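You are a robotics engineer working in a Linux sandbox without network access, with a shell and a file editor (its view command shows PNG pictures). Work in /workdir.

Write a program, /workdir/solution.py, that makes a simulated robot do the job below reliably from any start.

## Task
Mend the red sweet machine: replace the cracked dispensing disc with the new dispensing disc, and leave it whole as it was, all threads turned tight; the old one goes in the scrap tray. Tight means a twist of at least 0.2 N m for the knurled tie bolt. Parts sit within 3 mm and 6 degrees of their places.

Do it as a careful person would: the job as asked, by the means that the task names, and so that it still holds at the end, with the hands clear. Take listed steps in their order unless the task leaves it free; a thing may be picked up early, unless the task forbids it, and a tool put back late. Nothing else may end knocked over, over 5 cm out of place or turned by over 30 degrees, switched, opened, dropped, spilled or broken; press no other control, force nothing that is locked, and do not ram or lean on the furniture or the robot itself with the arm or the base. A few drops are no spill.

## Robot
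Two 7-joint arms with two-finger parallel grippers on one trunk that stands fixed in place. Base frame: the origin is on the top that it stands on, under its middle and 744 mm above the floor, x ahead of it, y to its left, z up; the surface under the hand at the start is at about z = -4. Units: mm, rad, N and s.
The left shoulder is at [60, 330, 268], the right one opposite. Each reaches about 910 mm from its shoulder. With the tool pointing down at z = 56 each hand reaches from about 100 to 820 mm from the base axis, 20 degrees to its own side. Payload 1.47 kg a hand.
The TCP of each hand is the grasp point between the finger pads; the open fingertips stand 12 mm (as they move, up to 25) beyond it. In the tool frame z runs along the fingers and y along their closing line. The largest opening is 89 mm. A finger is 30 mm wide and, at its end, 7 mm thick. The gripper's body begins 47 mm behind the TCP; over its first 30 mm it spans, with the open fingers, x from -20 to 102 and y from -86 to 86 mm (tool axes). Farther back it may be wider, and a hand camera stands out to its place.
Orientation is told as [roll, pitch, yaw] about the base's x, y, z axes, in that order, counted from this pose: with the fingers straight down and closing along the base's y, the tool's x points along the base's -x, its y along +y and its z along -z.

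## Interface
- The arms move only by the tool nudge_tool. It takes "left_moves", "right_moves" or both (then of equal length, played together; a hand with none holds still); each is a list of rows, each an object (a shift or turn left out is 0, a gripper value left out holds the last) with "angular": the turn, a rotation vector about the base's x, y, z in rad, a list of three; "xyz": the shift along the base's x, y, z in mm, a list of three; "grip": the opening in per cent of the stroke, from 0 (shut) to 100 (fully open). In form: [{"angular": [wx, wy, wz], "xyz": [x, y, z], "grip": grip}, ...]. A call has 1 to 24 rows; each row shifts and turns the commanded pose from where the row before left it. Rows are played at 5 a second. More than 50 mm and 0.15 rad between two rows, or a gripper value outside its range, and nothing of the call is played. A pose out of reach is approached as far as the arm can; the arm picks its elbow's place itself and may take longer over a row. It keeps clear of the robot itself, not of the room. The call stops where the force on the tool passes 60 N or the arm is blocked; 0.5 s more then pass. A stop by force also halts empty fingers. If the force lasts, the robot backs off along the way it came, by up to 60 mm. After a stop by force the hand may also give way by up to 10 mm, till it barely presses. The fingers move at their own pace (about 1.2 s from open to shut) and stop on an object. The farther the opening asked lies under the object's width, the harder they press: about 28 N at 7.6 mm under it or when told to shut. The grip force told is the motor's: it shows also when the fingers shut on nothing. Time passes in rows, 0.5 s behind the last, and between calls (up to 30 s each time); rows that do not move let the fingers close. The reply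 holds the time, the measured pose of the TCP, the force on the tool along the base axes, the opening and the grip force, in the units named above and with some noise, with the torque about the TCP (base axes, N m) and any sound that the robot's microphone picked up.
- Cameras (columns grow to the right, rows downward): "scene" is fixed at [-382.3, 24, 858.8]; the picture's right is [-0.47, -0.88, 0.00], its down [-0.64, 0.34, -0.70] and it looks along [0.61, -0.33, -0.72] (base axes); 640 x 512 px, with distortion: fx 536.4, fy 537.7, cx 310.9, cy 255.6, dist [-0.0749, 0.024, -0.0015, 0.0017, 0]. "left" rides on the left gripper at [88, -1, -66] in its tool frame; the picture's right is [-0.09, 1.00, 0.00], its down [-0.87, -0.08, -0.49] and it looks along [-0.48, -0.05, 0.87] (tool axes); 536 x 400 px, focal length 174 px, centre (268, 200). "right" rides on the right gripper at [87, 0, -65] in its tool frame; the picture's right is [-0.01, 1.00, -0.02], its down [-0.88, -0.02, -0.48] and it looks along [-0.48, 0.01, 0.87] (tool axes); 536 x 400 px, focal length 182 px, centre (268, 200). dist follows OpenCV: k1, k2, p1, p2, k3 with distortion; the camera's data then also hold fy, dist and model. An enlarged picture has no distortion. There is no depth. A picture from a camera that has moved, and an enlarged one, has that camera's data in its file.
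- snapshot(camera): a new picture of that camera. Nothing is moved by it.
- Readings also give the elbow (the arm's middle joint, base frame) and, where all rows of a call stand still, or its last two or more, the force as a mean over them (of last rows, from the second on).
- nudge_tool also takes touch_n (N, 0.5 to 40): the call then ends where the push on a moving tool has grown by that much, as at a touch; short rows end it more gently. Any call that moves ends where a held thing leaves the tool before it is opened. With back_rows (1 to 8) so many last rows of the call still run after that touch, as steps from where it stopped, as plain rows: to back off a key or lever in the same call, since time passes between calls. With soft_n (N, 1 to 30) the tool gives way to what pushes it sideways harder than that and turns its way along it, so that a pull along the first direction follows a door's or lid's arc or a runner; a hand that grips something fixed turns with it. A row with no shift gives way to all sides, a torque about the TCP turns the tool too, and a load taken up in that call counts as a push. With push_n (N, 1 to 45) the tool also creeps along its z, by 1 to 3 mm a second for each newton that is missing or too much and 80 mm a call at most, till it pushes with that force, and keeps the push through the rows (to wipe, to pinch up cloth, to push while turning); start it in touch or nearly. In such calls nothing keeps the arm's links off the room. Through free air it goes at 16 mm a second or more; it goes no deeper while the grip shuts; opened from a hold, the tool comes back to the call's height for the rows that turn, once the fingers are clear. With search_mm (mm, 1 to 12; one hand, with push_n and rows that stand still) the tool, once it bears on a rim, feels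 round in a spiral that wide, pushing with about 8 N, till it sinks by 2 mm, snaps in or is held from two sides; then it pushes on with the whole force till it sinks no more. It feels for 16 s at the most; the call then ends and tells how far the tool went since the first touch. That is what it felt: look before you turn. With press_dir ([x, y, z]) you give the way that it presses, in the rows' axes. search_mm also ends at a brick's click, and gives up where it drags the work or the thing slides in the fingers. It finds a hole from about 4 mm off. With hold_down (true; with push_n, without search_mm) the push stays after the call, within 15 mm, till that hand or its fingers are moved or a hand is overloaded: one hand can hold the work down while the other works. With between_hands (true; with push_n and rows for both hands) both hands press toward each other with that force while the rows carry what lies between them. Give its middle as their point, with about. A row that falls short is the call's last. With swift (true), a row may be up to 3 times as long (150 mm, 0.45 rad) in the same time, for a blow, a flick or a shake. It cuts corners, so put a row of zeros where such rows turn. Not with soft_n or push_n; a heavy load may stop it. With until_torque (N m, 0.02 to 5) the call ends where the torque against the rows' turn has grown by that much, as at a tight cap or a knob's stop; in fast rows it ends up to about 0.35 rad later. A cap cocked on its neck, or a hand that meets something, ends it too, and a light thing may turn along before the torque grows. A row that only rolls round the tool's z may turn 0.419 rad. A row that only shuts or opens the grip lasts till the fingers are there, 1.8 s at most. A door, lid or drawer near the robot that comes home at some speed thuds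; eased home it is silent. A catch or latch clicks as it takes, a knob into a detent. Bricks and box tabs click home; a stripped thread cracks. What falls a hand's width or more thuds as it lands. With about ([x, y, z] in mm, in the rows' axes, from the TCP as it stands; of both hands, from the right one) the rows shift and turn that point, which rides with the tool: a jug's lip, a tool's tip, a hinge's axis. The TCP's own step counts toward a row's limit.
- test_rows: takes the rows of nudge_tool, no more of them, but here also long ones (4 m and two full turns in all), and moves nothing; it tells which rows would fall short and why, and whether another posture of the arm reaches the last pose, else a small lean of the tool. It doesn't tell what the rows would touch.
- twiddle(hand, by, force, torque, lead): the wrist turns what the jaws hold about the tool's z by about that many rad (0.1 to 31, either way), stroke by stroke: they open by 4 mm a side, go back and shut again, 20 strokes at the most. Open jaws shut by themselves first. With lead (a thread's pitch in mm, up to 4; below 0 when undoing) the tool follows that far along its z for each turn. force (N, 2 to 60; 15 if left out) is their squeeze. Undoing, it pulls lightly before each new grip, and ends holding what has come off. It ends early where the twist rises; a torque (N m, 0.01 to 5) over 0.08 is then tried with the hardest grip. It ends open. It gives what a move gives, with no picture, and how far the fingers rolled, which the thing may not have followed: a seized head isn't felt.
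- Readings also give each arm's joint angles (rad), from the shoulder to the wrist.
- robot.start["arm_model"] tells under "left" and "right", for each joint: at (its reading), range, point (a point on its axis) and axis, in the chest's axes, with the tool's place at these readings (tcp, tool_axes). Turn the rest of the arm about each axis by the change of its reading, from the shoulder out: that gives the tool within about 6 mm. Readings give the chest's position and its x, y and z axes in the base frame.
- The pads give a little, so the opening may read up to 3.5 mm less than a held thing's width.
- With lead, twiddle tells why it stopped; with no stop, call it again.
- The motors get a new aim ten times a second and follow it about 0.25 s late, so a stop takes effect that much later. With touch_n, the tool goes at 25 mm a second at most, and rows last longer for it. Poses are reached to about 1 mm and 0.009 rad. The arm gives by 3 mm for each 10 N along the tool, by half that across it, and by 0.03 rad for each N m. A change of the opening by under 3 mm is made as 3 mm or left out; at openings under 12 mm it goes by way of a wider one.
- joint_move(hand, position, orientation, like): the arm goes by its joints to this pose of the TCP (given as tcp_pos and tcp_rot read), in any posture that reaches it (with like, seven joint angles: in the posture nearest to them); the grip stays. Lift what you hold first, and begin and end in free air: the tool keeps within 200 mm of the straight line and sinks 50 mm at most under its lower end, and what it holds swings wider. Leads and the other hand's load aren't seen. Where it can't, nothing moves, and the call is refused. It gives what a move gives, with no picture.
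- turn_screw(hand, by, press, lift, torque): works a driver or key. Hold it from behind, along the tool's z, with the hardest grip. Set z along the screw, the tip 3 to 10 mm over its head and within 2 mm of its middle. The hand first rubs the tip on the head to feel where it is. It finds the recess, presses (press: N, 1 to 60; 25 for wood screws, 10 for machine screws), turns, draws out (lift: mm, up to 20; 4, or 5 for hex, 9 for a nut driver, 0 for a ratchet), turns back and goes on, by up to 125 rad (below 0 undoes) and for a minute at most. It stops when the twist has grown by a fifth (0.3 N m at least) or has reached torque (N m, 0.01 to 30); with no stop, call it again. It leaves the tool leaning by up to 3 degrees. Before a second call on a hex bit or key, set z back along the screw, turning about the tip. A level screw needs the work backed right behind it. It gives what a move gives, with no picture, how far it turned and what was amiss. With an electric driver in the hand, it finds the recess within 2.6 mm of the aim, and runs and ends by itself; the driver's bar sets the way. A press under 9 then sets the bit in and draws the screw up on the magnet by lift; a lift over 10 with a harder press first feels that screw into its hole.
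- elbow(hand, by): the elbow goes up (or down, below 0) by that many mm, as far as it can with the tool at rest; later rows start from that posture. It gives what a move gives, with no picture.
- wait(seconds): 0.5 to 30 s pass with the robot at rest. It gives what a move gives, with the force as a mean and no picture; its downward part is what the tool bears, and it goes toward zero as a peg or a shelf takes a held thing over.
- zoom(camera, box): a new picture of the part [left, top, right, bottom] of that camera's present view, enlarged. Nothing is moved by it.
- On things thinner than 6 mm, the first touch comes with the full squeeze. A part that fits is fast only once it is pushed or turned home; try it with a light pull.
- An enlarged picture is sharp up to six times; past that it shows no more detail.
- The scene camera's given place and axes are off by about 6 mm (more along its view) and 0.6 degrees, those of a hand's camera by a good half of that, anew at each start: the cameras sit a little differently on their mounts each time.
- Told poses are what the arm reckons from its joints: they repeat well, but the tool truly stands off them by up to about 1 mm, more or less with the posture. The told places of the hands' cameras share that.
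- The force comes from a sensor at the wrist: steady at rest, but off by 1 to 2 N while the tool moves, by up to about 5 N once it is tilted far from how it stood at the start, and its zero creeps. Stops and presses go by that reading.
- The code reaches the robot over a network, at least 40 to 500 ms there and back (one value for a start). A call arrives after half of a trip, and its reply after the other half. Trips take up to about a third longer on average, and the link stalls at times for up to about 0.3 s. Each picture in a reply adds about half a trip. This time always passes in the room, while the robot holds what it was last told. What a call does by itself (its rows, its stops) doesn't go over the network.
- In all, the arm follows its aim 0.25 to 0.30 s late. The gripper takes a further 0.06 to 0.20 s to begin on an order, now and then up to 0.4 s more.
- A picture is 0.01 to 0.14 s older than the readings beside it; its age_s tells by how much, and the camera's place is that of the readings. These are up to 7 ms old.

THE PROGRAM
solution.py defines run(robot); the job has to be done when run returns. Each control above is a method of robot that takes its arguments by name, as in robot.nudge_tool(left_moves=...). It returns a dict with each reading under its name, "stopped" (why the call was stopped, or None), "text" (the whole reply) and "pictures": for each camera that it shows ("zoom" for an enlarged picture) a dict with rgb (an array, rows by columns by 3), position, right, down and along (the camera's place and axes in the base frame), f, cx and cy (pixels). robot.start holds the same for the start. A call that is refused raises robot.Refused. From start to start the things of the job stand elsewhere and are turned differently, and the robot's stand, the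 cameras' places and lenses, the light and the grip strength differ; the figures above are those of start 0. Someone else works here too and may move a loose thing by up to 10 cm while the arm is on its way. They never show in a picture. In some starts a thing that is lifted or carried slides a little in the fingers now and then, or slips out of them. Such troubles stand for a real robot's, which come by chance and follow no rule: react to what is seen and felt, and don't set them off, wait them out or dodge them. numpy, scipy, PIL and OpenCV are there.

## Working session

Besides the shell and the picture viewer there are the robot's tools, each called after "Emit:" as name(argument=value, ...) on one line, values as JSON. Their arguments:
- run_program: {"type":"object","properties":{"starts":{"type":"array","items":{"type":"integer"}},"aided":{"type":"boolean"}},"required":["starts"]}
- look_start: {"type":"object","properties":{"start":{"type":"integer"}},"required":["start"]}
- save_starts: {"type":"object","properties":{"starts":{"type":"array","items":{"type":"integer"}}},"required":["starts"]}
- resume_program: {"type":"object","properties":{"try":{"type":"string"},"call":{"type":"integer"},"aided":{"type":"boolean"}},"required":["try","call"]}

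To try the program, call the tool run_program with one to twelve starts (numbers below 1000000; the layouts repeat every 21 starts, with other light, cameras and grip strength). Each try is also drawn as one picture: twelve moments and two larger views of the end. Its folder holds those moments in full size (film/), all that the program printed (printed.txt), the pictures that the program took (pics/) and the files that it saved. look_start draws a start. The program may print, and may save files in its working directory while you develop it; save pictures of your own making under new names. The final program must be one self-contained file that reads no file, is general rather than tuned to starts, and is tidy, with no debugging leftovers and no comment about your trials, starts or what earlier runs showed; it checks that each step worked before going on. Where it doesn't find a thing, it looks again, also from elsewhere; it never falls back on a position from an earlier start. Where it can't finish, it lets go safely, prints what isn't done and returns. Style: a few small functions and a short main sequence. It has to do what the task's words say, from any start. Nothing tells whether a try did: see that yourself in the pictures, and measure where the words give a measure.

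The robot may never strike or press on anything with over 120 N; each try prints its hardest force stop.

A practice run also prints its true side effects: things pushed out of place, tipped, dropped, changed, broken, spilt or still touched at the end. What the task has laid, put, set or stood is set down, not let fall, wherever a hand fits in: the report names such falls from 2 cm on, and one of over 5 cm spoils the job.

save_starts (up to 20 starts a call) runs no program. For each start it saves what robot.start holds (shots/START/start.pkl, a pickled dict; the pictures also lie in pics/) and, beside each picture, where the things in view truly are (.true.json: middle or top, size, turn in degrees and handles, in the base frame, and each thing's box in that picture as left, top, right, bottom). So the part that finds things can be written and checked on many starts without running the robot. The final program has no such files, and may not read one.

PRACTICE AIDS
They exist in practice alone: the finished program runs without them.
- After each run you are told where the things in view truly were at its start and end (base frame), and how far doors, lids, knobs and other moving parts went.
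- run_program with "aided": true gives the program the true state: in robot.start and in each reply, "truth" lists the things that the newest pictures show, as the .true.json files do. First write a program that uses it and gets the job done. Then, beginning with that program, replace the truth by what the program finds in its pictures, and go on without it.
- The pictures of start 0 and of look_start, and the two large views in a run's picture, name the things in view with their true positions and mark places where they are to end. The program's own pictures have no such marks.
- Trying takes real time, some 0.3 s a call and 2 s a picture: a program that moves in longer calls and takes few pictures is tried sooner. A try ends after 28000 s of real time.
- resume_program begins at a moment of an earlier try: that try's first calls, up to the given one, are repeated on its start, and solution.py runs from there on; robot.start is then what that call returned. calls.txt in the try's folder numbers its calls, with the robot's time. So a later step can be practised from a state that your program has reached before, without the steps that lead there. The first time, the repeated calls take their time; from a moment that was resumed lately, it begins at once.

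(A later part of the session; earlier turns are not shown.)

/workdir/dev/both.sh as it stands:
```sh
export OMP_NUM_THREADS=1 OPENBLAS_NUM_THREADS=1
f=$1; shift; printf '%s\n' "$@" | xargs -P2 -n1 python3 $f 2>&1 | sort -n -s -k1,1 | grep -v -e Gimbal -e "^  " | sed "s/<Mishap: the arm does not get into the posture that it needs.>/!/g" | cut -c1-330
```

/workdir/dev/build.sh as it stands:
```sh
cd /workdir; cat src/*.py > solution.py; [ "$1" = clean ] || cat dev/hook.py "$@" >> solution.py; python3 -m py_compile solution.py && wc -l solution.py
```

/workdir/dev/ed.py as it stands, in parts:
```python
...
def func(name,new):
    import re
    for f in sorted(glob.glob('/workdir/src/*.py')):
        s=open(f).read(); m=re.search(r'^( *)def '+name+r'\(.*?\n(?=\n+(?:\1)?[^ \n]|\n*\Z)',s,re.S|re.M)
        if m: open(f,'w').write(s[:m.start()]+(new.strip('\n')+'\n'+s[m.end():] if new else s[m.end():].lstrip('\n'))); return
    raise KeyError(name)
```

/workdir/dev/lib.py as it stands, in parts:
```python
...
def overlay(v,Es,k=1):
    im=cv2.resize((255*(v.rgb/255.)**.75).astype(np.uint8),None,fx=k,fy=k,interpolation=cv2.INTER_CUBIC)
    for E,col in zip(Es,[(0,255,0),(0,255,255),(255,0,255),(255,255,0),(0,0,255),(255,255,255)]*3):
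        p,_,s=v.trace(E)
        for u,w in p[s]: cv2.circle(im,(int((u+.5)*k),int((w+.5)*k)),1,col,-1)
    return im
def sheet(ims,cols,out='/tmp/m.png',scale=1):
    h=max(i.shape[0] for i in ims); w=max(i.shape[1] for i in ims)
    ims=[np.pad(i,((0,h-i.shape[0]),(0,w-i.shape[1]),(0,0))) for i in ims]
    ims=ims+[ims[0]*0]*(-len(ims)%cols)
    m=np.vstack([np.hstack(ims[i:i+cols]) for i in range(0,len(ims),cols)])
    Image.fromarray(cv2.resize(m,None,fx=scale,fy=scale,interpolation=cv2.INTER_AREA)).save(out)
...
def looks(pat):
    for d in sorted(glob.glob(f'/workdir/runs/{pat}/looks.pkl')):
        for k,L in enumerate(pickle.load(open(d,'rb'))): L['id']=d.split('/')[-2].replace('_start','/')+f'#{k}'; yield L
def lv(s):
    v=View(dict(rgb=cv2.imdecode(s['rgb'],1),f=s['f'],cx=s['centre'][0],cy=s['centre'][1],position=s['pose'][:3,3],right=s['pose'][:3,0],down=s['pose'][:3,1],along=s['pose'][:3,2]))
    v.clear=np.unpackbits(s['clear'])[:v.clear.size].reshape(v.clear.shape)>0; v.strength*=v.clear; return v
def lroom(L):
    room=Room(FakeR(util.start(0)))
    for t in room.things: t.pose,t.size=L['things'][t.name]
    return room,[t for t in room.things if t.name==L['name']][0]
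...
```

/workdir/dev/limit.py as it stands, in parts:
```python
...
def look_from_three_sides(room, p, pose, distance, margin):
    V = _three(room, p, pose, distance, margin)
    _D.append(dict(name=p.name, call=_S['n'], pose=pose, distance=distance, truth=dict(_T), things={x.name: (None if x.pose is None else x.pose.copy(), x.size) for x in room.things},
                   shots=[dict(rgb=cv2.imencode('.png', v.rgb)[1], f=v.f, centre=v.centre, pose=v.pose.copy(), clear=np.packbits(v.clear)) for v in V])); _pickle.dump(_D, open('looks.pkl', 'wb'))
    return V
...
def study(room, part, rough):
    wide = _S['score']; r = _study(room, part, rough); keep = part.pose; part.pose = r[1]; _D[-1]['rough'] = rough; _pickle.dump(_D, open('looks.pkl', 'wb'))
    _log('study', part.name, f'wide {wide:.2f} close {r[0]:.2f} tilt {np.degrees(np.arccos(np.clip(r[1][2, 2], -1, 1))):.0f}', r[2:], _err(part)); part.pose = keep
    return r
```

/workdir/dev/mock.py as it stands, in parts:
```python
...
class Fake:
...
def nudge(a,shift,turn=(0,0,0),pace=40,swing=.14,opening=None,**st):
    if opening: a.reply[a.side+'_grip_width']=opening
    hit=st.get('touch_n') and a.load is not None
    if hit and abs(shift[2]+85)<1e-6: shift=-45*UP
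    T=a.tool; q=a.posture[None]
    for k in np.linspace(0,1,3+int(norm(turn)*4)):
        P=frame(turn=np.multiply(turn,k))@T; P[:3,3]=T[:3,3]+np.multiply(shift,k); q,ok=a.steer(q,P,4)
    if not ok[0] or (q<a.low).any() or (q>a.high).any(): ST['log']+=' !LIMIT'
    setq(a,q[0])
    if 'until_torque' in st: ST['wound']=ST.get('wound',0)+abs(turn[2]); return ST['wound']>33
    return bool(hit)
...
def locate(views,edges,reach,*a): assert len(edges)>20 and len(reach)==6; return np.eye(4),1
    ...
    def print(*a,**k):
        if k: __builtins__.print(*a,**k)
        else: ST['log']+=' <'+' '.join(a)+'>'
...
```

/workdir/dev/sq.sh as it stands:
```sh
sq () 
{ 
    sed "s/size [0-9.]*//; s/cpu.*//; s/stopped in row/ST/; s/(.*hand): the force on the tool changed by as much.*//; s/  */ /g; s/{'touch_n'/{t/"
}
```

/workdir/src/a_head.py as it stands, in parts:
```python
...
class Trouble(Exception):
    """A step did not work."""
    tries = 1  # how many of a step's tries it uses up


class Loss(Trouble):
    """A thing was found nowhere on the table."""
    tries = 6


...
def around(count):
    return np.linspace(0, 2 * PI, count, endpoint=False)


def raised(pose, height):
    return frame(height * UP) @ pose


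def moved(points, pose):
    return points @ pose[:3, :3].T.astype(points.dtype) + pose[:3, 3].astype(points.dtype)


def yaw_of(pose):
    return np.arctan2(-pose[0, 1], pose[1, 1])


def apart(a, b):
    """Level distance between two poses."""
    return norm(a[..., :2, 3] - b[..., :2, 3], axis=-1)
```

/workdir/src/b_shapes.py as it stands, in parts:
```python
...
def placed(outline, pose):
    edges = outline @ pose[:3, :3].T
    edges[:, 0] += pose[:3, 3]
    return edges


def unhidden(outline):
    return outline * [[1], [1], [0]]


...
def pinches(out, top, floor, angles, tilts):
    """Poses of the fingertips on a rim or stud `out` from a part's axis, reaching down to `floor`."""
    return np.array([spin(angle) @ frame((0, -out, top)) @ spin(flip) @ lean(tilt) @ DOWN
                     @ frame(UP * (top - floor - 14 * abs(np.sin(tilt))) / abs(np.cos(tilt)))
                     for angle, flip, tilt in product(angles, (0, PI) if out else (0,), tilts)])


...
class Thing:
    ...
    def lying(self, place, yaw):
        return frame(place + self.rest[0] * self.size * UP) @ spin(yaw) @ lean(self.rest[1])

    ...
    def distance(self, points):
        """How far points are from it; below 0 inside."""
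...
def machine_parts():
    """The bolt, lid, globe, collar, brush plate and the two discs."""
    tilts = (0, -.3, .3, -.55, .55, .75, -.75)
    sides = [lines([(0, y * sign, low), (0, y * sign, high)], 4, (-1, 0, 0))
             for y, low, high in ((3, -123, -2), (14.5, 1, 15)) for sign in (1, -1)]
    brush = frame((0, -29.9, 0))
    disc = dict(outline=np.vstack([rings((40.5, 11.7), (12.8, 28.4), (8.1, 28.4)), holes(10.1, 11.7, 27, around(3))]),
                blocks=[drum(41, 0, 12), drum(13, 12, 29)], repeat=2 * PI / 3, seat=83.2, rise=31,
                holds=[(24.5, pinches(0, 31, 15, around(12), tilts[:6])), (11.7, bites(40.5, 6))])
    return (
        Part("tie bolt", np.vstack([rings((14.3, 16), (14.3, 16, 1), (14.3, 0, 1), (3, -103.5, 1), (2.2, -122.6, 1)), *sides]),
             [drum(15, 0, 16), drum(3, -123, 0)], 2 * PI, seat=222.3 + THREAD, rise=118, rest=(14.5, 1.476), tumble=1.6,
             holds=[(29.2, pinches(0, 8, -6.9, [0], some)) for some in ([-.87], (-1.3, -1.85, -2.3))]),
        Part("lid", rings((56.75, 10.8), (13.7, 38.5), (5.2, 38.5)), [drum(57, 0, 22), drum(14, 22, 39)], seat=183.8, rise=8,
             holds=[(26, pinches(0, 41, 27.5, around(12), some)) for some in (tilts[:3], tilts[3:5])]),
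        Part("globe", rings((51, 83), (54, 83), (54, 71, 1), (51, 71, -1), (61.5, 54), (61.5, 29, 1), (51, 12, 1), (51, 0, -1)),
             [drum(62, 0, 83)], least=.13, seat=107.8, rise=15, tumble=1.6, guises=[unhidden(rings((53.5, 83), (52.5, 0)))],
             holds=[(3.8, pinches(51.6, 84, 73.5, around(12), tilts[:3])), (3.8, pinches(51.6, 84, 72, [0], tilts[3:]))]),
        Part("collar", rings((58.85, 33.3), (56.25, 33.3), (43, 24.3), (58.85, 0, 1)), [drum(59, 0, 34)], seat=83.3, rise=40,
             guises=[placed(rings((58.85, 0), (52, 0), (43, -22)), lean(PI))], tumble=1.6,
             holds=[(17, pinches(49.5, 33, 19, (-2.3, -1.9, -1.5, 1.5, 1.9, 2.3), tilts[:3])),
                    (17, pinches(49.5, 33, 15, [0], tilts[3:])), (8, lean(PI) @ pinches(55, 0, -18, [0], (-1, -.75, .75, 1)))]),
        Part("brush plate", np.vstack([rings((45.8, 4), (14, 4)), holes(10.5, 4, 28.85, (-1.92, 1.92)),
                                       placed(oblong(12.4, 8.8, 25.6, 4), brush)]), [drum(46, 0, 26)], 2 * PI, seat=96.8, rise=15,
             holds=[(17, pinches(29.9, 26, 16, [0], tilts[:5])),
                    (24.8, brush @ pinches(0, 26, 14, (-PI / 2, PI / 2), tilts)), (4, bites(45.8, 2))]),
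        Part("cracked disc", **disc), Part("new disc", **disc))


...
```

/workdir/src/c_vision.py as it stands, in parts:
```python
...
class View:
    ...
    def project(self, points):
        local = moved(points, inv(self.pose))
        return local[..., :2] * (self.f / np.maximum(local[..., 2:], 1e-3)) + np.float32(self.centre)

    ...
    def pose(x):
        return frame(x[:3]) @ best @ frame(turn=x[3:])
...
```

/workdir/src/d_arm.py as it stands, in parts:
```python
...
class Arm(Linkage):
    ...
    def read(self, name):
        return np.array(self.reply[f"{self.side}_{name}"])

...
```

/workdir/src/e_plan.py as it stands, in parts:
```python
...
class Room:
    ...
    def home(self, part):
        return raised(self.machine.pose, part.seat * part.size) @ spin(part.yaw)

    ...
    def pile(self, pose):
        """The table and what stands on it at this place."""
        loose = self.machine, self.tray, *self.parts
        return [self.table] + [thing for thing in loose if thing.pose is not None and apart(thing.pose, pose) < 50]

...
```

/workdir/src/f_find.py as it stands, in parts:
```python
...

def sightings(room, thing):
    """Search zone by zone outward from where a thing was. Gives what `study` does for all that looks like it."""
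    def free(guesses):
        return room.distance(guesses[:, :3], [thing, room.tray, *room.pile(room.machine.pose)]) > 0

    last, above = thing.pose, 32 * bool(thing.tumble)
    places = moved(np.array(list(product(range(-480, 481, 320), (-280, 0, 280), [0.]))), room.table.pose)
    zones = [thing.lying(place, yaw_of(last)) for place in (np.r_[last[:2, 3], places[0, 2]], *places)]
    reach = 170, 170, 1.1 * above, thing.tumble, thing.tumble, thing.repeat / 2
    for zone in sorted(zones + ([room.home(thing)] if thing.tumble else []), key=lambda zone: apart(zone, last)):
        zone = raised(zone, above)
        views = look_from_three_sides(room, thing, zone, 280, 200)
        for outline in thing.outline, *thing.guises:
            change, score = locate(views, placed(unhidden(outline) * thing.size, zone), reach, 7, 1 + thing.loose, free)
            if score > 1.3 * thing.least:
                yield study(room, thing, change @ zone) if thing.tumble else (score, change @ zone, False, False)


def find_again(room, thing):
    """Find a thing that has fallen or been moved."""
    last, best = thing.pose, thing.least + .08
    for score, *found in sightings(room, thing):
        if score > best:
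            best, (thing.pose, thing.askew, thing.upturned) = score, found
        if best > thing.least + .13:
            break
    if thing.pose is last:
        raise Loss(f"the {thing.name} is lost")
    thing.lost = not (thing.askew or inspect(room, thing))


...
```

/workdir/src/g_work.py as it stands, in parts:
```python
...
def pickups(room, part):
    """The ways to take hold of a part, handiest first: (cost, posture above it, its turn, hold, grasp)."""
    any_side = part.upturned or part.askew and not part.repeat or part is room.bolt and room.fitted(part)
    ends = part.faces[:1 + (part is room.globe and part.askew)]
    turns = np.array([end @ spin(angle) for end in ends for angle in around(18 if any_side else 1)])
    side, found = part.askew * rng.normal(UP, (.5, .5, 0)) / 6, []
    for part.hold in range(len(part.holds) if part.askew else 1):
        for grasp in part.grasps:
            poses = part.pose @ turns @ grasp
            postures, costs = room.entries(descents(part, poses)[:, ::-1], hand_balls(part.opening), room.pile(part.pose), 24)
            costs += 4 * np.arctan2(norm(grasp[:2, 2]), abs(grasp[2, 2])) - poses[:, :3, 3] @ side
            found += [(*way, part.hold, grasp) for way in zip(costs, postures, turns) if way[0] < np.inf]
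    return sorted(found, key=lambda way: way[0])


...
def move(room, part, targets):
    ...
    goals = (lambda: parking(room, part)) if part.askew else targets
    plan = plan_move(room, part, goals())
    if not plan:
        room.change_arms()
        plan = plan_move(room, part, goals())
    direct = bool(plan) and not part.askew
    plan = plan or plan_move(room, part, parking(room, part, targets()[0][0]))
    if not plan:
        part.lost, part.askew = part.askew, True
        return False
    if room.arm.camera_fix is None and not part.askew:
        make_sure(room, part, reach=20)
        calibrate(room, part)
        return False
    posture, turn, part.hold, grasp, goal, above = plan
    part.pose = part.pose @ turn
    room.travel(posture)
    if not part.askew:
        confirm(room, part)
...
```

View /tmp/m.png

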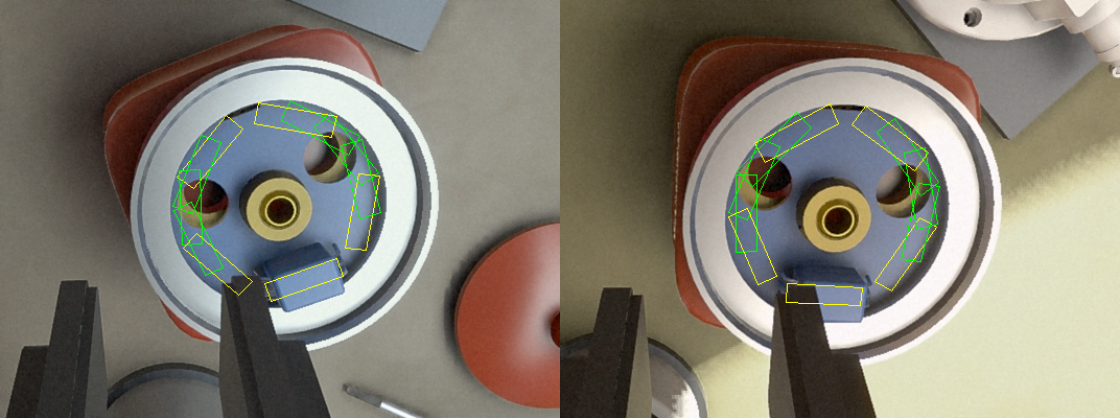

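```bash
cd /workdir && python3 - <<'E'
import sys; sys.path.insert(0,'dev'); from ed import *
sub("pinches(49.5, 33, 19, (-2.3, -1.9, -1.5, 1.5, 1.9, 2.3), tilts[:3])","pinches(49.5, 33, 19, (-2.4, -2, -1.6, -1.2, 1.2, 1.6, 2, 2.4), (0, -.07, .07))",1)
sub("pinches(49.5, 33, 15, [0], tilts[3:])","pinches(49.5, 33, 4, [0], tilts[1:])",1)
sub("holds=[(3.8, pinches(51.6, 84, 73.5, around(12), tilts[:3])), (3.8, pinches(51.6, 84, 72, [0], tilts[3:]))]","holds=[(3.8, pinches(51.6, 84, 73.5, around(12), (0, -.1, .1))), (3.8, pinches(51.6, 84, 72, [0], tilts[1:]))]",1)
sub('''            costs += 4 * np.arctan2(norm(grasp[:2, 2]), abs(grasp[2, 2])) - poses[:, :3, 3] @ side
''','''            slant = np.arctan2(norm(grasp[:2, 2]), abs(grasp[2, 2]))
            costs += 4 * slant + min(10 * slant, .6) - poses[:, :3, 3] @ side
''',1)
E
source dev/sq.sh; grep -l "passed its limit" runs/0[23]*/log.txt | tr '\n' ' '; grep -h "nudge.*passed its limit" runs/0[23]*/log.txt | sq | sed 's/> .* w / w /; s/(the readings.*//' | cut -c1-130 | head; grep -B7 -A6 -m1 "PRINT Mishap" runs/035_start139/log.txt | sq | cut -c1-200
python3 - <<'E' 2>&1 | grep -v -e Gimbal -e "^  "
exec(open('/workdir/dev/lib.py').read())
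LL=list(looks('035_start139')); ims=[]
for L in LL[:2]+LL[-2:]:
    room,p=lroom(L); print(L['id'],L['distance'],L['pose'][:3,3])
    for s in L['shots']:
        v=lv(s); c=v.project(moved(np.array([0,0,40.]),LL[-1]['pose'])); r=int(100*v.f/norm(v.pose[:3,3]-LL[-1]['pose'][:3,3]))
        ims.append(cv2.resize(cv2.getRectSubPix(overlay(v,[],1),(2*r,2*r),tuple(map(float,c))),(260,260)))
sheet(ims,3)
E
```

```text
runs/023_start14/log.txt runs/028_start102/log.txt runs/028_start106/log.txt runs/035_start138/log.txt 114 266.8 . nudge r 1r [0. 0. 0.] 0.00  w 4.0 ST 1 (right hand): the force on the tool passed its limit at 60 N 
118 255.7 . joint r [ 0.72 -0.82 0.04 2.46 0.03 1.5 2.32] > [ 234.4 -155.7 314.6] F [0.6 0.2 0.1] T [-0.03 0.08 0. ] w 39.1 
119 255.7 measure globe True score 0.32 [ 180.25 -157.43 100.56] yaw -0.0 moved [-2.25 -1.7 -0.06] 
120 258.1 . nudge r 3r [ -2.2 -1.7 -93.3] 0.00 > [ 231.9 -157.8 221.6] F [0.3 0. 0.4] T [-0.01 0.04 0. ] w 24.1 
121 260.0 . nudge r 6r [ 0.3 0.4 -22.3] 0.00 {t: 4} > [ 232.4 -156.9 199. ] F [0.3 0.2 0.3] T [-0.02 0.04 0.01] w 24.1 
122 261.6 . nudge r 1r [0. 0. 0.] 0.00 > [ 232.3 -156.9 199. ] F [-0.3 -0.2 0.5] T [0. 0.07 0.02] w 4.9 
123 262.6 . nudge r 1r [ 0. 0. 10.] 0.00 > [ 232.2 -156.9 208.9] F [ 0.4 0.1 -0.7] T [-0.02 0. 0. ] w 4.9 
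124 264.4 . nudge r 8r [ 0.1 0. 105.1] -0.00 > [ 232.6 -156.8 287.2] F [ 0.5 -0.2 0.2] T [0.04 0.05 0. ] w 0.0 ST 7 (right hand): the held thing left the tool; the commanded pose is now the measured o
124 264.4 PRINT Mishap: the globe slipped out of the fingers.
125 265.8 . nudge r 1r [0. 0. 0.] 0.00 > [ 232.6 -156.8 286.9] F [0.5 0. 0.1] T [0.01 0.07 0. ] w 24.1 
125 265.8 ===== take_off globe
126 268.4 . joint r [ 0.52 -0.73 -0.09 2.36 0.02 1.56 0.98] > [ 288. -217. 326.8] F [0.5 0. 0. ] T [-0.01 0.07 0. ] w 24.1 
128 271.5 . joint r [ 1.26 -0.46 -0.04 2.18 -0.06 1.51 -0.34] > [181.7 -33.9 327.4] F [0.3 0. 0.1] T [ 0. 0.04 -0.01] w 24.1 
130 274.3 . joint r [ 1.68 -1.06 0.02 2.52 -0.09 1.7 -1.46] > [ 60.3 -156.2 326.9] F [0.4 0.1 0.2] T [-0.01 0.06 -0.01] w 24.1 
131 274.3 REFUSED joint_move [ 1.92 -1.31 0.06 2.92 0.01 1.8 -0.17] [ 31.05 -251.84 200.79] it found no way there; nothing moved
035/139#0 280 [ 182.5  -155.73   24.09]
035/139#1 140 [  38.86 -334.14   -0.16]
035/139#30 280 [ 182.5  -155.73  132.62]
035/139#31 140 [ 186.64 -157.94   97.33]
```

View /tmp/m.png

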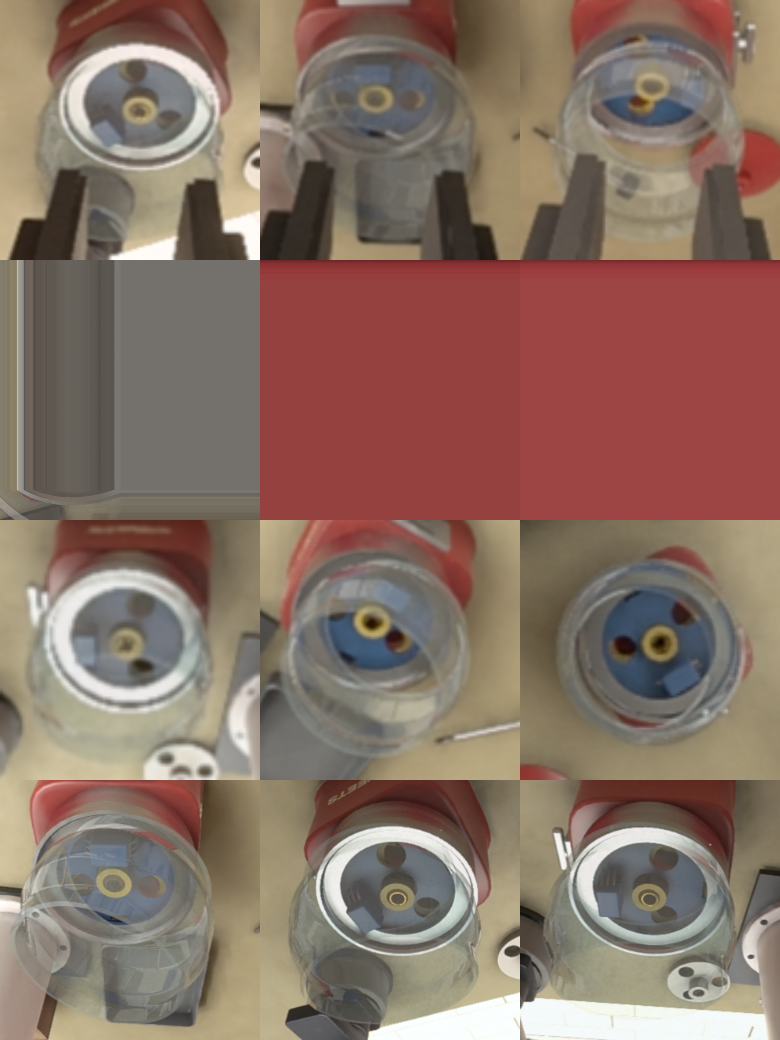

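```bash
cd /workdir && python3 - <<'E'
import sys; sys.path.insert(0,'dev'); from ed import *
func('sightings','''def sightings(room, thing):
    """Search zone by zone outward from where a thing was. Gives what `study` does for all that looks like it."""
    def free(guesses):
        bases = np.min([norm(guesses[:, :2] - arm.shoulder[:2, 3], axis=1) for arm in (room.arm, room.idle)], 0)
        return (bases > 85) & (room.distance(guesses[:, :3], [thing, room.tray, *room.pile(room.machine.pose)]) > 0)

    last, above = thing.pose, 32 * bool(thing.tumble)
    places = moved(np.array(list(product(range(-480, 481, 320), (-280, 0, 280), [0.]))), room.table.pose)
    zones = [(thing.lying(place, yaw_of(last)), False) for place in (np.r_[last[:2, 3], places[0, 2]], *places)]
    if thing.tumble:
        zones.insert(0, (room.home(thing), True))
    reach = 170, 170, 1.1 * above, thing.tumble, thing.tumble, thing.repeat / 2
    for zone, seated in sorted(zones, key=lambda zone: apart(zone[0], last)):
        if seated:
            yield study(room, thing, raised(zone, 5))
        zone = raised(zone, above)
        views = look_from_three_sides(room, thing, zone, 280, 200)
        for outline in thing.outline, *thing.guises:
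            change, score = locate(views, placed(unhidden(outline) * thing.size, zone), reach, 7, 1 + thing.loose, free)
            if score > 1.3 * thing.least:
                yield study(room, thing, change @ zone) if thing.tumble else (score, change @ zone, False, False)
''')
sub('''    """A step did not work."""
    tries = 1  # how many of a step's tries it uses up


class Loss(Trouble):
    """A thing was found nowhere on the table."""
    tries = 6
''','''    """A step did not work, which uses up so many of its tries."""

    def __init__(self, what, tries=1):
        super().__init__(what)
        self.tries = tries
''',1)
sub('raise Loss(f"the {thing.name} is lost")','raise Trouble(f"the {thing.name} is lost", tries=5)',1)
sub('''        part.lost, part.askew = part.askew, True
        return False
''','''        part.lost, part.askew = part.askew, True
        raise Trouble(f"the {part.name} is hard to get at", tries=2)
''',1)
E
source dev/sq.sh; awk '$2>465 && $2<492' runs/035_start145/log.txt | grep -v "joint\|dev" | sq | cut -c1-150; awk '$2>390 && $2<402' runs/035_start145/log.txt | grep -v "joint\|dev" | sq | cut -c1-150;  timeout 550 bash dev/both.sh dev/mock.py 42 43 44 45 46 48 49 50 59 61
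```

```text
233 471.2 study collar wide 0.31 close 0.33 tilt 0 (np.False_, False) 
239 490.1 study collar wide 0.35 close 0.14 tilt 22 (np.True_, False) 
202 394.6 study collar wide 0.30 close 0.34 tilt 0 (np.False_, False) 
204 401.8 measure collar True score 0.42 [ 32.78 -174.28 74.09] yaw -137.5 moved [-0.02 0.1 0.39] 
204 401.8 find_again collar None score 0.42 [ 32.78 -174.28 74.09] yaw -137.5 moved [-0.2 1.05 -0.7 ] 
42  cal knob5.6 R:tie-50 R:lid0 R:glo0 R:col0 R:bru-17 R:cra17 R:new32 R:bru-17 R:col0 R:glo0 R:lid0 R:tie-50 knob-5.6 | jumps 51 rad 61 cpu 31
43  NOROUTE cal knob5.6 R:tie-50 R:lid0 R:glo0 R:col0 R:bru0 R:cra0 R:new0 R:bru0 R:col0 R:glo0 R:lid0 R:tie-50 knob-5.6 | jumps 53 rad 58 cpu 40
44  cal knob5.6 R:tie-50 R:lid0 R:glo0 R:col0 R:bru0 R:cra-17 R:new0 R:bru0 R:col0 R:glo0 R:lid0 R:tie-50 knob-5.6 | jumps 45 rad 67 cpu 33
45  cal knob5.6 L:tie-50 L:lid0 L:glo0 L:col0 L:bru-32 L:cra-17 L:new-32 L:bru-32 L:col0 L:glo0 L:lid0 L:tie-50 knob-5.6 | jumps 48 rad 59 cpu 35
46  cal knob3.0 R:tie-50 R:lid0 R:glo0 R:col0 R:bru0 R:cra0 R:new-17 R:bru0 R:col0 R:glo0 R:lid0 R:tie-50 knob-3.0 !LIMIT !LIMIT | jumps 49 rad 53 cpu 30
48  NOROUTE cal knob5.6 L:tie-50 L:lid0 L:glo0 L:col0 L:bru0 L:cra0 L:new0 L:bru0 L:col0 L:glo0 L:lid0 L:tie-50 knob-5.6 | jumps 49 rad 54 cpu 34
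49  cal knob5.6 L:tie-50 L:lid0 L:glo0 L:col0 L:bru17 L:cra17 L:new-17 L:bru17 L:col0 L:glo0 L:lid0 L:tie-50 knob-5.6 | jumps 49 rad 56 cpu 35
50  cal knob5.6 R:tie-50 R:lid0 R:glo0 R:col0 R:bru17 R:cra-17 R:new17 R:bru-17 R:col0 R:glo0 R:lid0 R:tie-50 knob-5.6 | jumps 62 rad 86 cpu 41
59  NO-leaflet cal knob5.6 R:tie-50 R:lid0 R:glo0 R:col0 R:bru0 R:cra17 R:new17 R:bru0 R:col0 R:glo0 R:lid0 R:tie-50 knob-5.6 | jumps 56 rad 56 cpu 30
61  cal knob3.0 R:tie-50 R:lid0 R:glo0 R:col4 R:bru-17 R:cra32 R:new-32 R:bru-32 R:col4 R:glo0 R:lid0 R:tie-50 knob-3.0 | jumps 67 rad 78 cpu 42
```

```bash
cd /workdir && timeout 575 bash dev/both.sh dev/mock.py 51 52 53 54 55 56 57 58 60 62 | sed 's/[LR]:tie-50//g; s/[LR]:[a-z]*0 //g'
```

```text
51  cal knob5.6   knob-5.6 | jumps 50 rad 53 cpu 32
52  cal knob5.6   knob-5.6 | jumps 51 rad 66 cpu 42
53  cal knob5.6  L:new-32  knob-5.6 | jumps 57 rad 66 cpu 40
54  NOROUTE cal knob5.6  R:cra32  knob-5.6 | jumps 45 rad 50 cpu 36
55  cal knob5.6  R:cra-17 R:new-32  knob-5.6 | jumps 47 rad 54 cpu 28
56  BAD-new disc cal knob5.6  R:cra32  knob-5.6 | jumps 44 rad 57 cpu 26
57  cal knob5.6   knob-5.6 | jumps 46 rad 49 cpu 29
58  cal knob5.6  R:new-32  knob-5.6 | jumps 46 rad 59 cpu 25
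60  cal knob5.6   knob-5.6 | jumps 46 rad 48 cpu 28
62  cal knob5.6   knob-5.6 | jumps 45 rad 54 cpu 30
```

```bash
cd /workdir && python3 - <<'E'
import sys; sys.path.insert(0,'dev'); from ed import *
sub("best > thing.least + .13","best > thing.least + .11",1)
E
sed -i "s/ST\['log'\]+=' !LIMIT'/ST['log']+=' !LIMIT'+str((a.posture,q[0],ok[0],np.array(turn)))/" dev/mock.py; OMP_NUM_THREADS=1 python3 dev/mock.py 46 2>&1 | grep -v -e Gimbal -e "^  " | sed 's/.*knob-/knob-/; s/array//g'
```

```text
knob-3.0 !LIMIT(([ 0.44, -0.14,  0.89,  2.12,  0.12,  1.12,  0.22]), ([ 0.02, -0.32,  1.24,  2.11,  0.33,  1.16,  3.06]), np.True_, ([-0., -0., -3.])) !LIMIT(([ 0.47, -0.14,  0.87,  2.12,  0.12,  1.12,  0.23]), ([ 0.06, -0.28,  1.21,  2.11,  0.29,  1.15,  3.09]), np.True_, ([-0., -0., -3.])) | jumps 49 rad 53 cpu 26
```

```bash
cd /workdir && bash dev/build.sh dev/limit.py
```

```text
1432 solution.py
```

Emit:
run_program(starts=[145,166,147,148,149,150,151,152,153,154,155,156])

```text
start 145: the program ran to its end; ended at 1751 s after 748 calls; force stops 0; side effects: gum bolt on the floor; picture: runs/036_start145/film.png
truly, at the start (base frame, mm): sweet machine body middle [28.0, -169.0, 48.0], turned -138.0 degrees; new dispensing disc middle [-83.0, -407.0, 6.0], turned 111.0 degrees; brush plate middle [33.0, -175.0, 98.0], turned -138.0 degrees; globe collar middle [33.0, -175.0, 89.0], turned -138.0 degrees; sweet machine globe middle [33.0, -175.0, 137.0], turned -138.0 degrees; sweet machine lid middle [33.0, -175.0, 190.0], turned -138.0 degrees; knurled tie bolt middle [33.0, -175.0, 156.0], turned -138.0 degrees; cracked dispensing disc middle [33.0, -175.0, 87.0], turned -138.0 degrees; gum scrap top [130.0, -609.0, -4.0], turned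 -72.0 degrees; leaflet middle [325.0, -18.0, 126.0], turned -91.0 degrees
truly, at the end (base frame, mm): sweet machine body middle [28.0, -170.0, 48.0], turned -139.0 degrees; new dispensing disc middle [33.0, -176.0, 87.0], turned -15.0 degrees; brush plate middle [34.0, -176.0, 99.0], turned -138.0 degrees; globe collar middle [34.0, -175.0, 89.0], turned -138.0 degrees; sweet machine globe middle [33.0, -175.0, 137.0], turned -140.0 degrees; sweet machine lid middle [33.0, -176.0, 190.0], turned -137.0 degrees; knurled tie bolt middle [-1438.0, -78.0, -738.0], turned 127.0 degrees; cracked dispensing disc middle [130.0, -610.0, 10.0], turned 49.0 degrees; gum scrap top [130.0, -609.0, -4.0], turned -72.0 degrees
Mishap: the tie bolt slipped out of the fingers.
Mishap: the tie bolt slipped out of the fingers.
Mishap: the tie bolt is hard to get at.
Mishap: the tie bolt is hard to get at.
Mishap: the tie bolt is lost.
Mishap: the tie bolt is hard to get at.
Not done: fit the tie bolt
Not done: tighten the tie bolt
calls 744 t 1750.6 cpu 564

start 166: the program ran to its end; ended at 1041 s after 550 calls; force stops 0; side effects: none; picture: runs/036_start166/film.png
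truly, at the start (base frame, mm): sweet machine body middle [28.0, -169.0, 48.0], turned -138.0 degrees; new dispensing disc middle [-83.0, -407.0, 6.0], turned 111.0 degrees; brush plate middle [33.0, -175.0, 98.0], turned -138.0 degrees; globe collar middle [33.0, -175.0, 89.0], turned -138.0 degrees; sweet machine globe middle [33.0, -175.0, 137.0], turned -138.0 degrees; sweet machine lid middle [33.0, -175.0, 190.0], turned -138.0 degrees; knurled tie bolt middle [33.0, -175.0, 156.0], turned -138.0 degrees; cracked dispensing disc middle [33.0, -175.0, 87.0], turned -138.0 degrees; gum scrap top [130.0, -609.0, -4.0], turned -72.0 degrees; leaflet middle [325.0, -18.0, 126.0], turned -91.0 degrees
truly, at the end (base frame, mm): sweet machine body middle [26.0, -167.0, 48.0], turned -127.0 degrees; new dispensing disc middle [33.0, -172.0, 87.0], turned -7.0 degrees; brush plate middle [33.0, -172.0, 98.0], turned -127.0 degrees; globe collar middle [33.0, -172.0, 89.0], turned -137.0 degrees; sweet machine globe middle [32.0, -173.0, 137.0], turned -127.0 degrees; sweet machine lid middle [32.0, -173.0, 190.0], turned -128.0 degrees; knurled tie bolt middle [33.0, -172.0, 156.0], turned -74.0 degrees; cracked dispensing disc middle [130.0, -609.0, 10.0], turned 88.0 degrees; gum scrap top [130.0, -609.0, -4.0], turned -72.0 degrees; leaflet middle [325.0, -18.0, 126.0], turned -91.0 degrees
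Mishap: the arm does not get into the posture that it needs.
Mishap: the arm does not get into the posture that it needs.
Mishap: the collar slipped out of the fingers.
Mishap: the collar slipped out of the fingers.
Mishap: the tie bolt does not go into its seat.
calls 545 t 1041.4 cpu 176

start 147: the program ran to its end; ended at 769 s after 357 calls; force stops 0; side effects: none; picture: runs/036_start147/film.png
truly, at the start (base frame, mm): sweet machine body middle [177.0, -164.0, 50.0], turned -53.0 degrees; new dispensing disc middle [90.0, -470.0, 9.0], turned 84.0 degrees; brush plate middle [184.0, -159.0, 99.0], turned -53.0 degrees; globe collar middle [184.0, -159.0, 91.0], turned -53.0 degrees; sweet machine globe middle [184.0, -159.0, 137.0], turned -53.0 degrees; sweet machine lid middle [184.0, -159.0, 188.0], turned -53.0 degrees; knurled tie bolt middle [184.0, -159.0, 156.0], turned -53.0 degrees; cracked dispensing disc middle [184.0, -159.0, 88.0], turned -53.0 degrees; gum scrap top [273.0, -561.0, 0.0], turned -74.0 degrees; leaflet middle [461.0, -29.0, 139.0], turned -70.0 degrees; scrap tray middle [273.0, -561.0, 11.0], turned -74.0 degrees
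truly, at the end (base frame, mm): sweet machine body middle [176.0, -165.0, 50.0], turned -52.0 degrees; new dispensing disc middle [182.0, -159.0, 88.0], turned -172.0 degrees; brush plate middle [182.0, -160.0, 100.0], turned -50.0 degrees; globe collar middle [182.0, -160.0, 91.0], turned -51.0 degrees; sweet machine globe middle [181.0, -159.0, 137.0], turned -51.0 degrees; sweet machine lid middle [182.0, -159.0, 188.0], turned -52.0 degrees; knurled tie bolt middle [183.0, -160.0, 155.0], turned -76.0 degrees; cracked dispensing disc middle [275.0, -563.0, 14.0], turned -94.0 degrees; gum scrap top [273.0, -561.0, 0.0], turned -74.0 degrees; leaflet middle [461.0, -29.0, 139.0], turned -70.0 degrees
Mishap: the collar slipped out of the fingers.
calls 357 t 768.8 cpu 122

start 148: the program ran to its end; ended at 624 s after 325 calls; force stops 0; side effects: none; picture: runs/036_start148/film.png
truly, at the start (base frame, mm): sweet machine body middle [440.0, -162.0, 54.0], turned 131.0 degrees; new dispensing disc middle [291.0, -65.0, 9.0], turned -139.0 degrees; brush plate middle [434.0, -168.0, 108.0], turned 131.0 degrees; globe collar middle [434.0, -168.0, 99.0], turned 131.0 degrees; sweet machine globe middle [434.0, -168.0, 150.0], turned 131.0 degrees; sweet machine lid middle [434.0, -168.0, 206.0], turned 131.0 degrees; knurled tie bolt middle [434.0, -168.0, 170.0], turned 131.0 degrees; cracked dispensing disc middle [434.0, -168.0, 96.0], turned 131.0 degrees; gum scrap top [139.0, 87.0, -2.0], turned 140.0 degrees
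truly, at the end (base frame, mm): sweet machine body middle [440.0, -162.0, 54.0], turned 131.0 degrees; new dispensing disc middle [433.0, -168.0, 96.0], turned 131.0 degrees; brush plate middle [433.0, -168.0, 108.0], turned 131.0 degrees; globe collar middle [434.0, -167.0, 99.0], turned 131.0 degrees; sweet machine globe middle [433.0, -168.0, 150.0], turned 131.0 degrees; sweet machine lid middle [433.0, -168.0, 206.0], turned 132.0 degrees; knurled tie bolt middle [433.0, -168.0, 170.0], turned -129.0 degrees; cracked dispensing disc middle [140.0, 87.0, 13.0], turned 179.0 degrees; gum scrap top [139.0, 87.0, -2.0], turned 140.0 degrees; label feeder middle [-379.0, 552.0, 29.0], turned 132.0 degrees
calls 325 t 624.2 cpu 101

start 149: the program ran to its end; ended at 676 s after 343 calls; force stops 0; side effects: none; picture: runs/036_start149/film.png
truly, at the start (base frame, mm): sweet machine body middle [420.0, -193.0, 55.0], turned 167.0 degrees; new dispensing disc middle [349.0, 72.0, 11.0], turned -166.0 degrees; brush plate middle [418.0, -202.0, 109.0], turned 167.0 degrees; globe collar middle [418.0, -202.0, 100.0], turned 167.0 degrees; sweet machine globe middle [418.0, -202.0, 151.0], turned 167.0 degrees; sweet machine lid middle [418.0, -202.0, 206.0], turned 167.0 degrees; knurled tie bolt middle [418.0, -202.0, 171.0], turned 167.0 degrees; cracked dispensing disc middle [418.0, -202.0, 97.0], turned 167.0 degrees; gum scrap top [95.0, 154.0, 1.0], turned 113.0 degrees; leaflet middle [313.0, -521.0, 124.0], turned 129.0 degrees
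truly, at the end (base frame, mm): sweet machine body middle [417.0, -194.0, 55.0], turned 166.0 degrees; new dispensing disc middle [415.0, -202.0, 97.0], turned 166.0 degrees; brush plate middle [415.0, -202.0, 110.0], turned 165.0 degrees; globe collar middle [416.0, -202.0, 100.0], turned 165.0 degrees; sweet machine globe middle [416.0, -202.0, 151.0], turned 170.0 degrees; sweet machine lid middle [416.0, -202.0, 206.0], turned 167.0 degrees; knurled tie bolt middle [415.0, -203.0, 171.0], turned -77.0 degrees; cracked dispensing disc middle [93.0, 151.0, 16.0], turned -127.0 degrees; gum scrap top [95.0, 154.0, 1.0], turned 113.0 degrees; leaflet middle [313.0, -521.0, 124.0], turned 129.0 degrees
Mishap: the fingers did not close on the collar.
calls 342 t 676.4 cpu 118

start 150: the program ran to its end; ended at 705 s after 332 calls; force stops 0; side effects: none; picture: runs/036_start150/film.png
truly, at the start (base frame, mm): sweet machine body middle [179.0, 169.0, 53.0], turned -137.0 degrees; new dispensing disc middle [27.0, 115.0, 10.0], turned 85.0 degrees; brush plate middle [185.0, 163.0, 105.0], turned -137.0 degrees; globe collar middle [185.0, 163.0, 96.0], turned -137.0 degrees; sweet machine globe middle [185.0, 163.0, 146.0], turned -137.0 degrees; sweet machine lid middle [185.0, 163.0, 200.0], turned -137.0 degrees; knurled tie bolt middle [185.0, 163.0, 165.0], turned -137.0 degrees; cracked dispensing disc middle [185.0, 163.0, 94.0], turned -137.0 degrees; gum scrap top [256.0, -139.0, 0.0], turned -76.0 degrees; leaflet middle [515.0, 524.0, 133.0], turned -89.0 degrees
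truly, at the end (base frame, mm): sweet machine body middle [181.0, 169.0, 53.0], turned -137.0 degrees; brush plate middle [186.0, 164.0, 106.0], turned -138.0 degrees; globe collar middle [187.0, 164.0, 96.0], turned -136.0 degrees; sweet machine globe middle [187.0, 164.0, 146.0], turned -134.0 degrees; sweet machine lid middle [186.0, 163.0, 200.0], turned -136.0 degrees; knurled tie bolt middle [186.0, 163.0, 165.0], turned -56.0 degrees; cracked dispensing disc middle [256.0, -139.0, 14.0], turned -156.0 degrees; gum scrap top [256.0, -139.0, 0.0], turned -76.0 degrees
calls 331 t 705.4 cpu 94

start 151: the program ran to its end; ended at 699 s after 381 calls; force stops 0; side effects: none; picture: runs/036_start151/film.png
truly, at the start (base frame, mm): sweet machine body middle [142.0, 101.0, 50.0], turned -77.0 degrees; new dispensing disc middle [152.0, -156.0, 9.0], turned -51.0 degrees; brush plate middle [150.0, 103.0, 100.0], turned -77.0 degrees; globe collar middle [150.0, 103.0, 91.0], turned -77.0 degrees; sweet machine globe middle [150.0, 103.0, 139.0], turned -77.0 degrees; sweet machine lid middle [150.0, 103.0, 190.0], turned -77.0 degrees; knurled tie bolt middle [150.0, 103.0, 157.0], turned -77.0 degrees; cracked dispensing disc middle [150.0, 103.0, 89.0], turned -77.0 degrees; gum scrap top [302.0, -361.0, -1.0], turned -72.0 degrees; leaflet middle [463.0, 207.0, 139.0], turned -67.0 degrees
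truly, at the end (base frame, mm): sweet machine body middle [142.0, 101.0, 50.0], turned -77.0 degrees; new dispensing disc middle [150.0, 103.0, 89.0], turned -78.0 degrees; brush plate middle [149.0, 103.0, 100.0], turned -76.0 degrees; globe collar middle [149.0, 102.0, 91.0], turned -77.0 degrees; sweet machine globe middle [149.0, 102.0, 139.0], turned -77.0 degrees; sweet machine lid middle [150.0, 102.0, 190.0], turned -75.0 degrees; knurled tie bolt middle [150.0, 103.0, 157.0], turned 174.0 degrees; cracked dispensing disc middle [302.0, -363.0, 12.0], turned -52.0 degrees; gum scrap top [302.0, -361.0, -1.0], turned -72.0 degrees; leaflet middle [463.0, 207.0, 139.0], turned -67.0 degrees
Mishap: the lid does not go into its seat.
calls 381 t 698.5 cpu 102

start 152: the program ran to its end; ended at 823 s after 399 calls; force stops 0; side effects: none; picture: runs/036_start152/film.png
truly, at the start (base frame, mm): sweet machine body middle [155.0, 160.0, 49.0], turned -71.0 degrees; new dispensing disc middle [-36.0, 143.0, 9.0], turned -111.0 degrees; brush plate middle [162.0, 162.0, 98.0], turned -71.0 degrees; globe collar middle [162.0, 162.0, 90.0], turned -71.0 degrees; sweet machine globe middle [162.0, 162.0, 136.0], turned -71.0 degrees; sweet machine lid middle [162.0, 162.0, 187.0], turned -71.0 degrees; knurled tie bolt middle [162.0, 162.0, 154.0], turned -71.0 degrees; cracked dispensing disc middle [162.0, 162.0, 87.0], turned -71.0 degrees; gum scrap top [176.0, -129.0, -1.0], turned -72.0 degrees; leaflet middle [468.0, 421.0, 130.0], turned -93.0 degrees
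truly, at the end (base frame, mm): sweet machine body middle [155.0, 160.0, 49.0], turned -70.0 degrees; brush plate middle [163.0, 162.0, 99.0], turned -71.0 degrees; globe collar middle [163.0, 162.0, 90.0], turned -68.0 degrees; sweet machine globe middle [163.0, 162.0, 136.0], turned -70.0 degrees; sweet machine lid middle [163.0, 162.0, 187.0], turned -70.0 degrees; knurled tie bolt middle [163.0, 162.0, 154.0], turned 30.0 degrees; cracked dispensing disc middle [177.0, -130.0, 12.0], turned -133.0 degrees; gum scrap top [176.0, -129.0, -1.0], turned -72.0 degrees; scrap tray middle [176.0, -129.0, 10.0], turned -72.0 degrees
Mishap: the brush plate slipped out of the fingers.
Mishap: the collar slipped out of the fingers.
Mishap: the fingers met something on their way to the globe.
Mishap: the arm does not get into the posture that it needs.
calls 394 t 823.3 cpu 158

start 153: the program ran to its end; ended at 772 s after 387 calls; force stops 0; side effects: none; picture: runs/036_start153/film.png
truly, at the start (base frame, mm): sweet machine body middle [588.0, 271.0, 45.0], turned 152.0 degrees; new dispensing disc middle [378.0, 247.0, 4.0], turned -49.0 degrees; brush plate middle [584.0, 263.0, 96.0], turned 152.0 degrees; globe collar middle [584.0, 263.0, 87.0], turned 152.0 degrees; sweet machine globe middle [584.0, 263.0, 135.0], turned 152.0 degrees; sweet machine lid middle [584.0, 263.0, 187.0], turned 152.0 degrees; knurled tie bolt middle [584.0, 263.0, 153.0], turned 152.0 degrees; cracked dispensing disc middle [584.0, 263.0, 84.0], turned 152.0 degrees; gum scrap top [186.0, 91.0, -6.0], turned -167.0 degrees; bolt stand middle [186.0, 296.0, 23.0], turned 65.0 degrees
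truly, at the end (base frame, mm): sweet machine body middle [587.0, 270.0, 45.0], turned 151.0 degrees; new dispensing disc middle [583.0, 263.0, 84.0], turned -89.0 degrees; brush plate middle [584.0, 262.0, 96.0], turned 150.0 degrees; globe collar middle [583.0, 262.0, 87.0], turned 153.0 degrees; sweet machine globe middle [582.0, 263.0, 135.0], turned 141.0 degrees; sweet machine lid middle [583.0, 262.0, 187.0], turned 150.0 degrees; knurled tie bolt middle [583.0, 262.0, 153.0], turned -73.0 degrees; cracked dispensing disc middle [188.0, 93.0, 8.0], turned 33.0 degrees; gum scrap top [187.0, 90.0, -6.0], turned -167.0 degrees; leaflet middle [702.0, -85.0, 130.0], turned 173.0 degrees
Mishap: the cracked disc slipped out of the fingers.
Mishap: the fingers did not close on the brush plate.
calls 387 t 772.4 cpu 121

start 154: the program ran to its end; ended at 754 s after 389 calls; force stops 0; side effects: none; picture: runs/036_start154/film.png
truly, at the start (base frame, mm): sweet machine body middle [210.0, 186.0, 56.0], turned -114.0 degrees; new dispensing disc middle [108.0, -6.0, 14.0], turned -109.0 degrees; brush plate middle [217.0, 182.0, 109.0], turned -114.0 degrees; globe collar middle [217.0, 182.0, 100.0], turned -114.0 degrees; sweet machine globe middle [217.0, 182.0, 150.0], turned -114.0 degrees; sweet machine lid middle [217.0, 182.0, 204.0], turned -114.0 degrees; knurled tie bolt middle [217.0, 182.0, 169.0], turned -114.0 degrees; cracked dispensing disc middle [217.0, 182.0, 97.0], turned -114.0 degrees; gum scrap top [217.0, -116.0, 3.0], turned -112.0 degrees; leaflet middle [498.0, 432.0, 142.0], turned -105.0 degrees; scrap tray middle [217.0, -116.0, 15.0], turned -112.0 degrees
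truly, at the end (base frame, mm): sweet machine body middle [210.0, 187.0, 56.0], turned -114.0 degrees; new dispensing disc middle [218.0, 184.0, 97.0], turned 6.0 degrees; brush plate middle [218.0, 184.0, 109.0], turned -114.0 degrees; globe collar middle [218.0, 183.0, 100.0], turned -114.0 degrees; sweet machine globe middle [218.0, 184.0, 150.0], turned -119.0 degrees; sweet machine lid middle [218.0, 184.0, 204.0], turned -113.0 degrees; knurled tie bolt middle [218.0, 184.0, 169.0], turned 156.0 degrees; cracked dispensing disc middle [217.0, -115.0, 18.0], turned -112.0 degrees; gum scrap top [217.0, -116.0, 3.0], turned -112.0 degrees
Mishap: the brush plate slipped out of the fingers.
Mishap: the fingers did not close on the new disc.
calls 389 t 753.6 cpu 120

start 155: the program ran to its end; ended at 780 s after 331 calls; force stops 0; side effects: none; picture: runs/036_start155/film.png
truly, at the start (base frame, mm): sweet machine body middle [193.0, -176.0, 51.0], turned 72.0 degrees; new dispensing disc middle [205.0, 8.0, 7.0], turned 57.0 degrees; brush plate middle [185.0, -173.0, 105.0], turned 72.0 degrees; globe collar middle [185.0, -173.0, 95.0], turned 72.0 degrees; sweet machine globe middle [185.0, -173.0, 146.0], turned 72.0 degrees; sweet machine lid middle [185.0, -173.0, 202.0], turned 72.0 degrees; knurled tie bolt middle [185.0, -173.0, 166.0], turned 72.0 degrees; cracked dispensing disc middle [185.0, -173.0, 93.0], turned 72.0 degrees; gum scrap top [87.0, 161.0, -3.0], turned 96.0 degrees
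truly, at the end (base frame, mm): sweet machine body middle [193.0, -175.0, 51.0], turned 72.0 degrees; new dispensing disc middle [185.0, -172.0, 93.0], turned 72.0 degrees; brush plate middle [185.0, -172.0, 105.0], turned 72.0 degrees; globe collar middle [185.0, -172.0, 95.0], turned 71.0 degrees; sweet machine globe middle [185.0, -172.0, 146.0], turned 70.0 degrees; sweet machine lid middle [185.0, -172.0, 202.0], turned 75.0 degrees; knurled tie bolt middle [185.0, -173.0, 166.0], turned -58.0 degrees; cracked dispensing disc middle [90.0, 160.0, 12.0], turned 35.0 degrees; gum scrap top [87.0, 162.0, -3.0], turned 96.0 degrees
calls 330 t 779.3 cpu 123

start 156: the program ran to its end; ended at 824 s after 365 calls; force stops 0; side effects: none; picture: runs/036_start156/film.png
truly, at the start (base frame, mm): sweet machine body middle [472.0, 49.0, 52.0], turned 31.0 degrees; new dispensing disc middle [527.0, 387.0, 9.0], turned 62.0 degrees; brush plate middle [468.0, 57.0, 106.0], turned 31.0 degrees; globe collar middle [468.0, 57.0, 96.0], turned 31.0 degrees; sweet machine globe middle [468.0, 57.0, 147.0], turned 31.0 degrees; sweet machine lid middle [468.0, 57.0, 202.0], turned 31.0 degrees; knurled tie bolt middle [468.0, 57.0, 166.0], turned 31.0 degrees; cracked dispensing disc middle [468.0, 57.0, 94.0], turned 31.0 degrees; gum scrap top [391.0, 531.0, -2.0], turned 101.0 degrees; leaflet middle [218.0, 23.0, 136.0], turned 78.0 degrees
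truly, at the end (base frame, mm): sweet machine body middle [473.0, 51.0, 52.0], turned 31.0 degrees; new dispensing disc middle [469.0, 58.0, 94.0], turned 151.0 degrees; brush plate middle [468.0, 59.0, 106.0], turned 32.0 degrees; globe collar middle [468.0, 58.0, 96.0], turned 27.0 degrees; sweet machine globe middle [468.0, 57.0, 147.0], turned 34.0 degrees; sweet machine lid middle [468.0, 58.0, 202.0], turned 30.0 degrees; knurled tie bolt middle [468.0, 58.0, 166.0], turned -55.0 degrees; cracked dispensing disc middle [391.0, 531.0, 12.0], turned 79.0 degrees; gum scrap top [390.0, 531.0, -2.0], turned 101.0 degrees; leaflet middle [218.0, 23.0, 136.0], turned 78.0 degrees
Mishap: the collar slipped out of the fingers.
Mishap: the collar slipped out of the fingers.
calls 365 t 823.9 cpu 155
```

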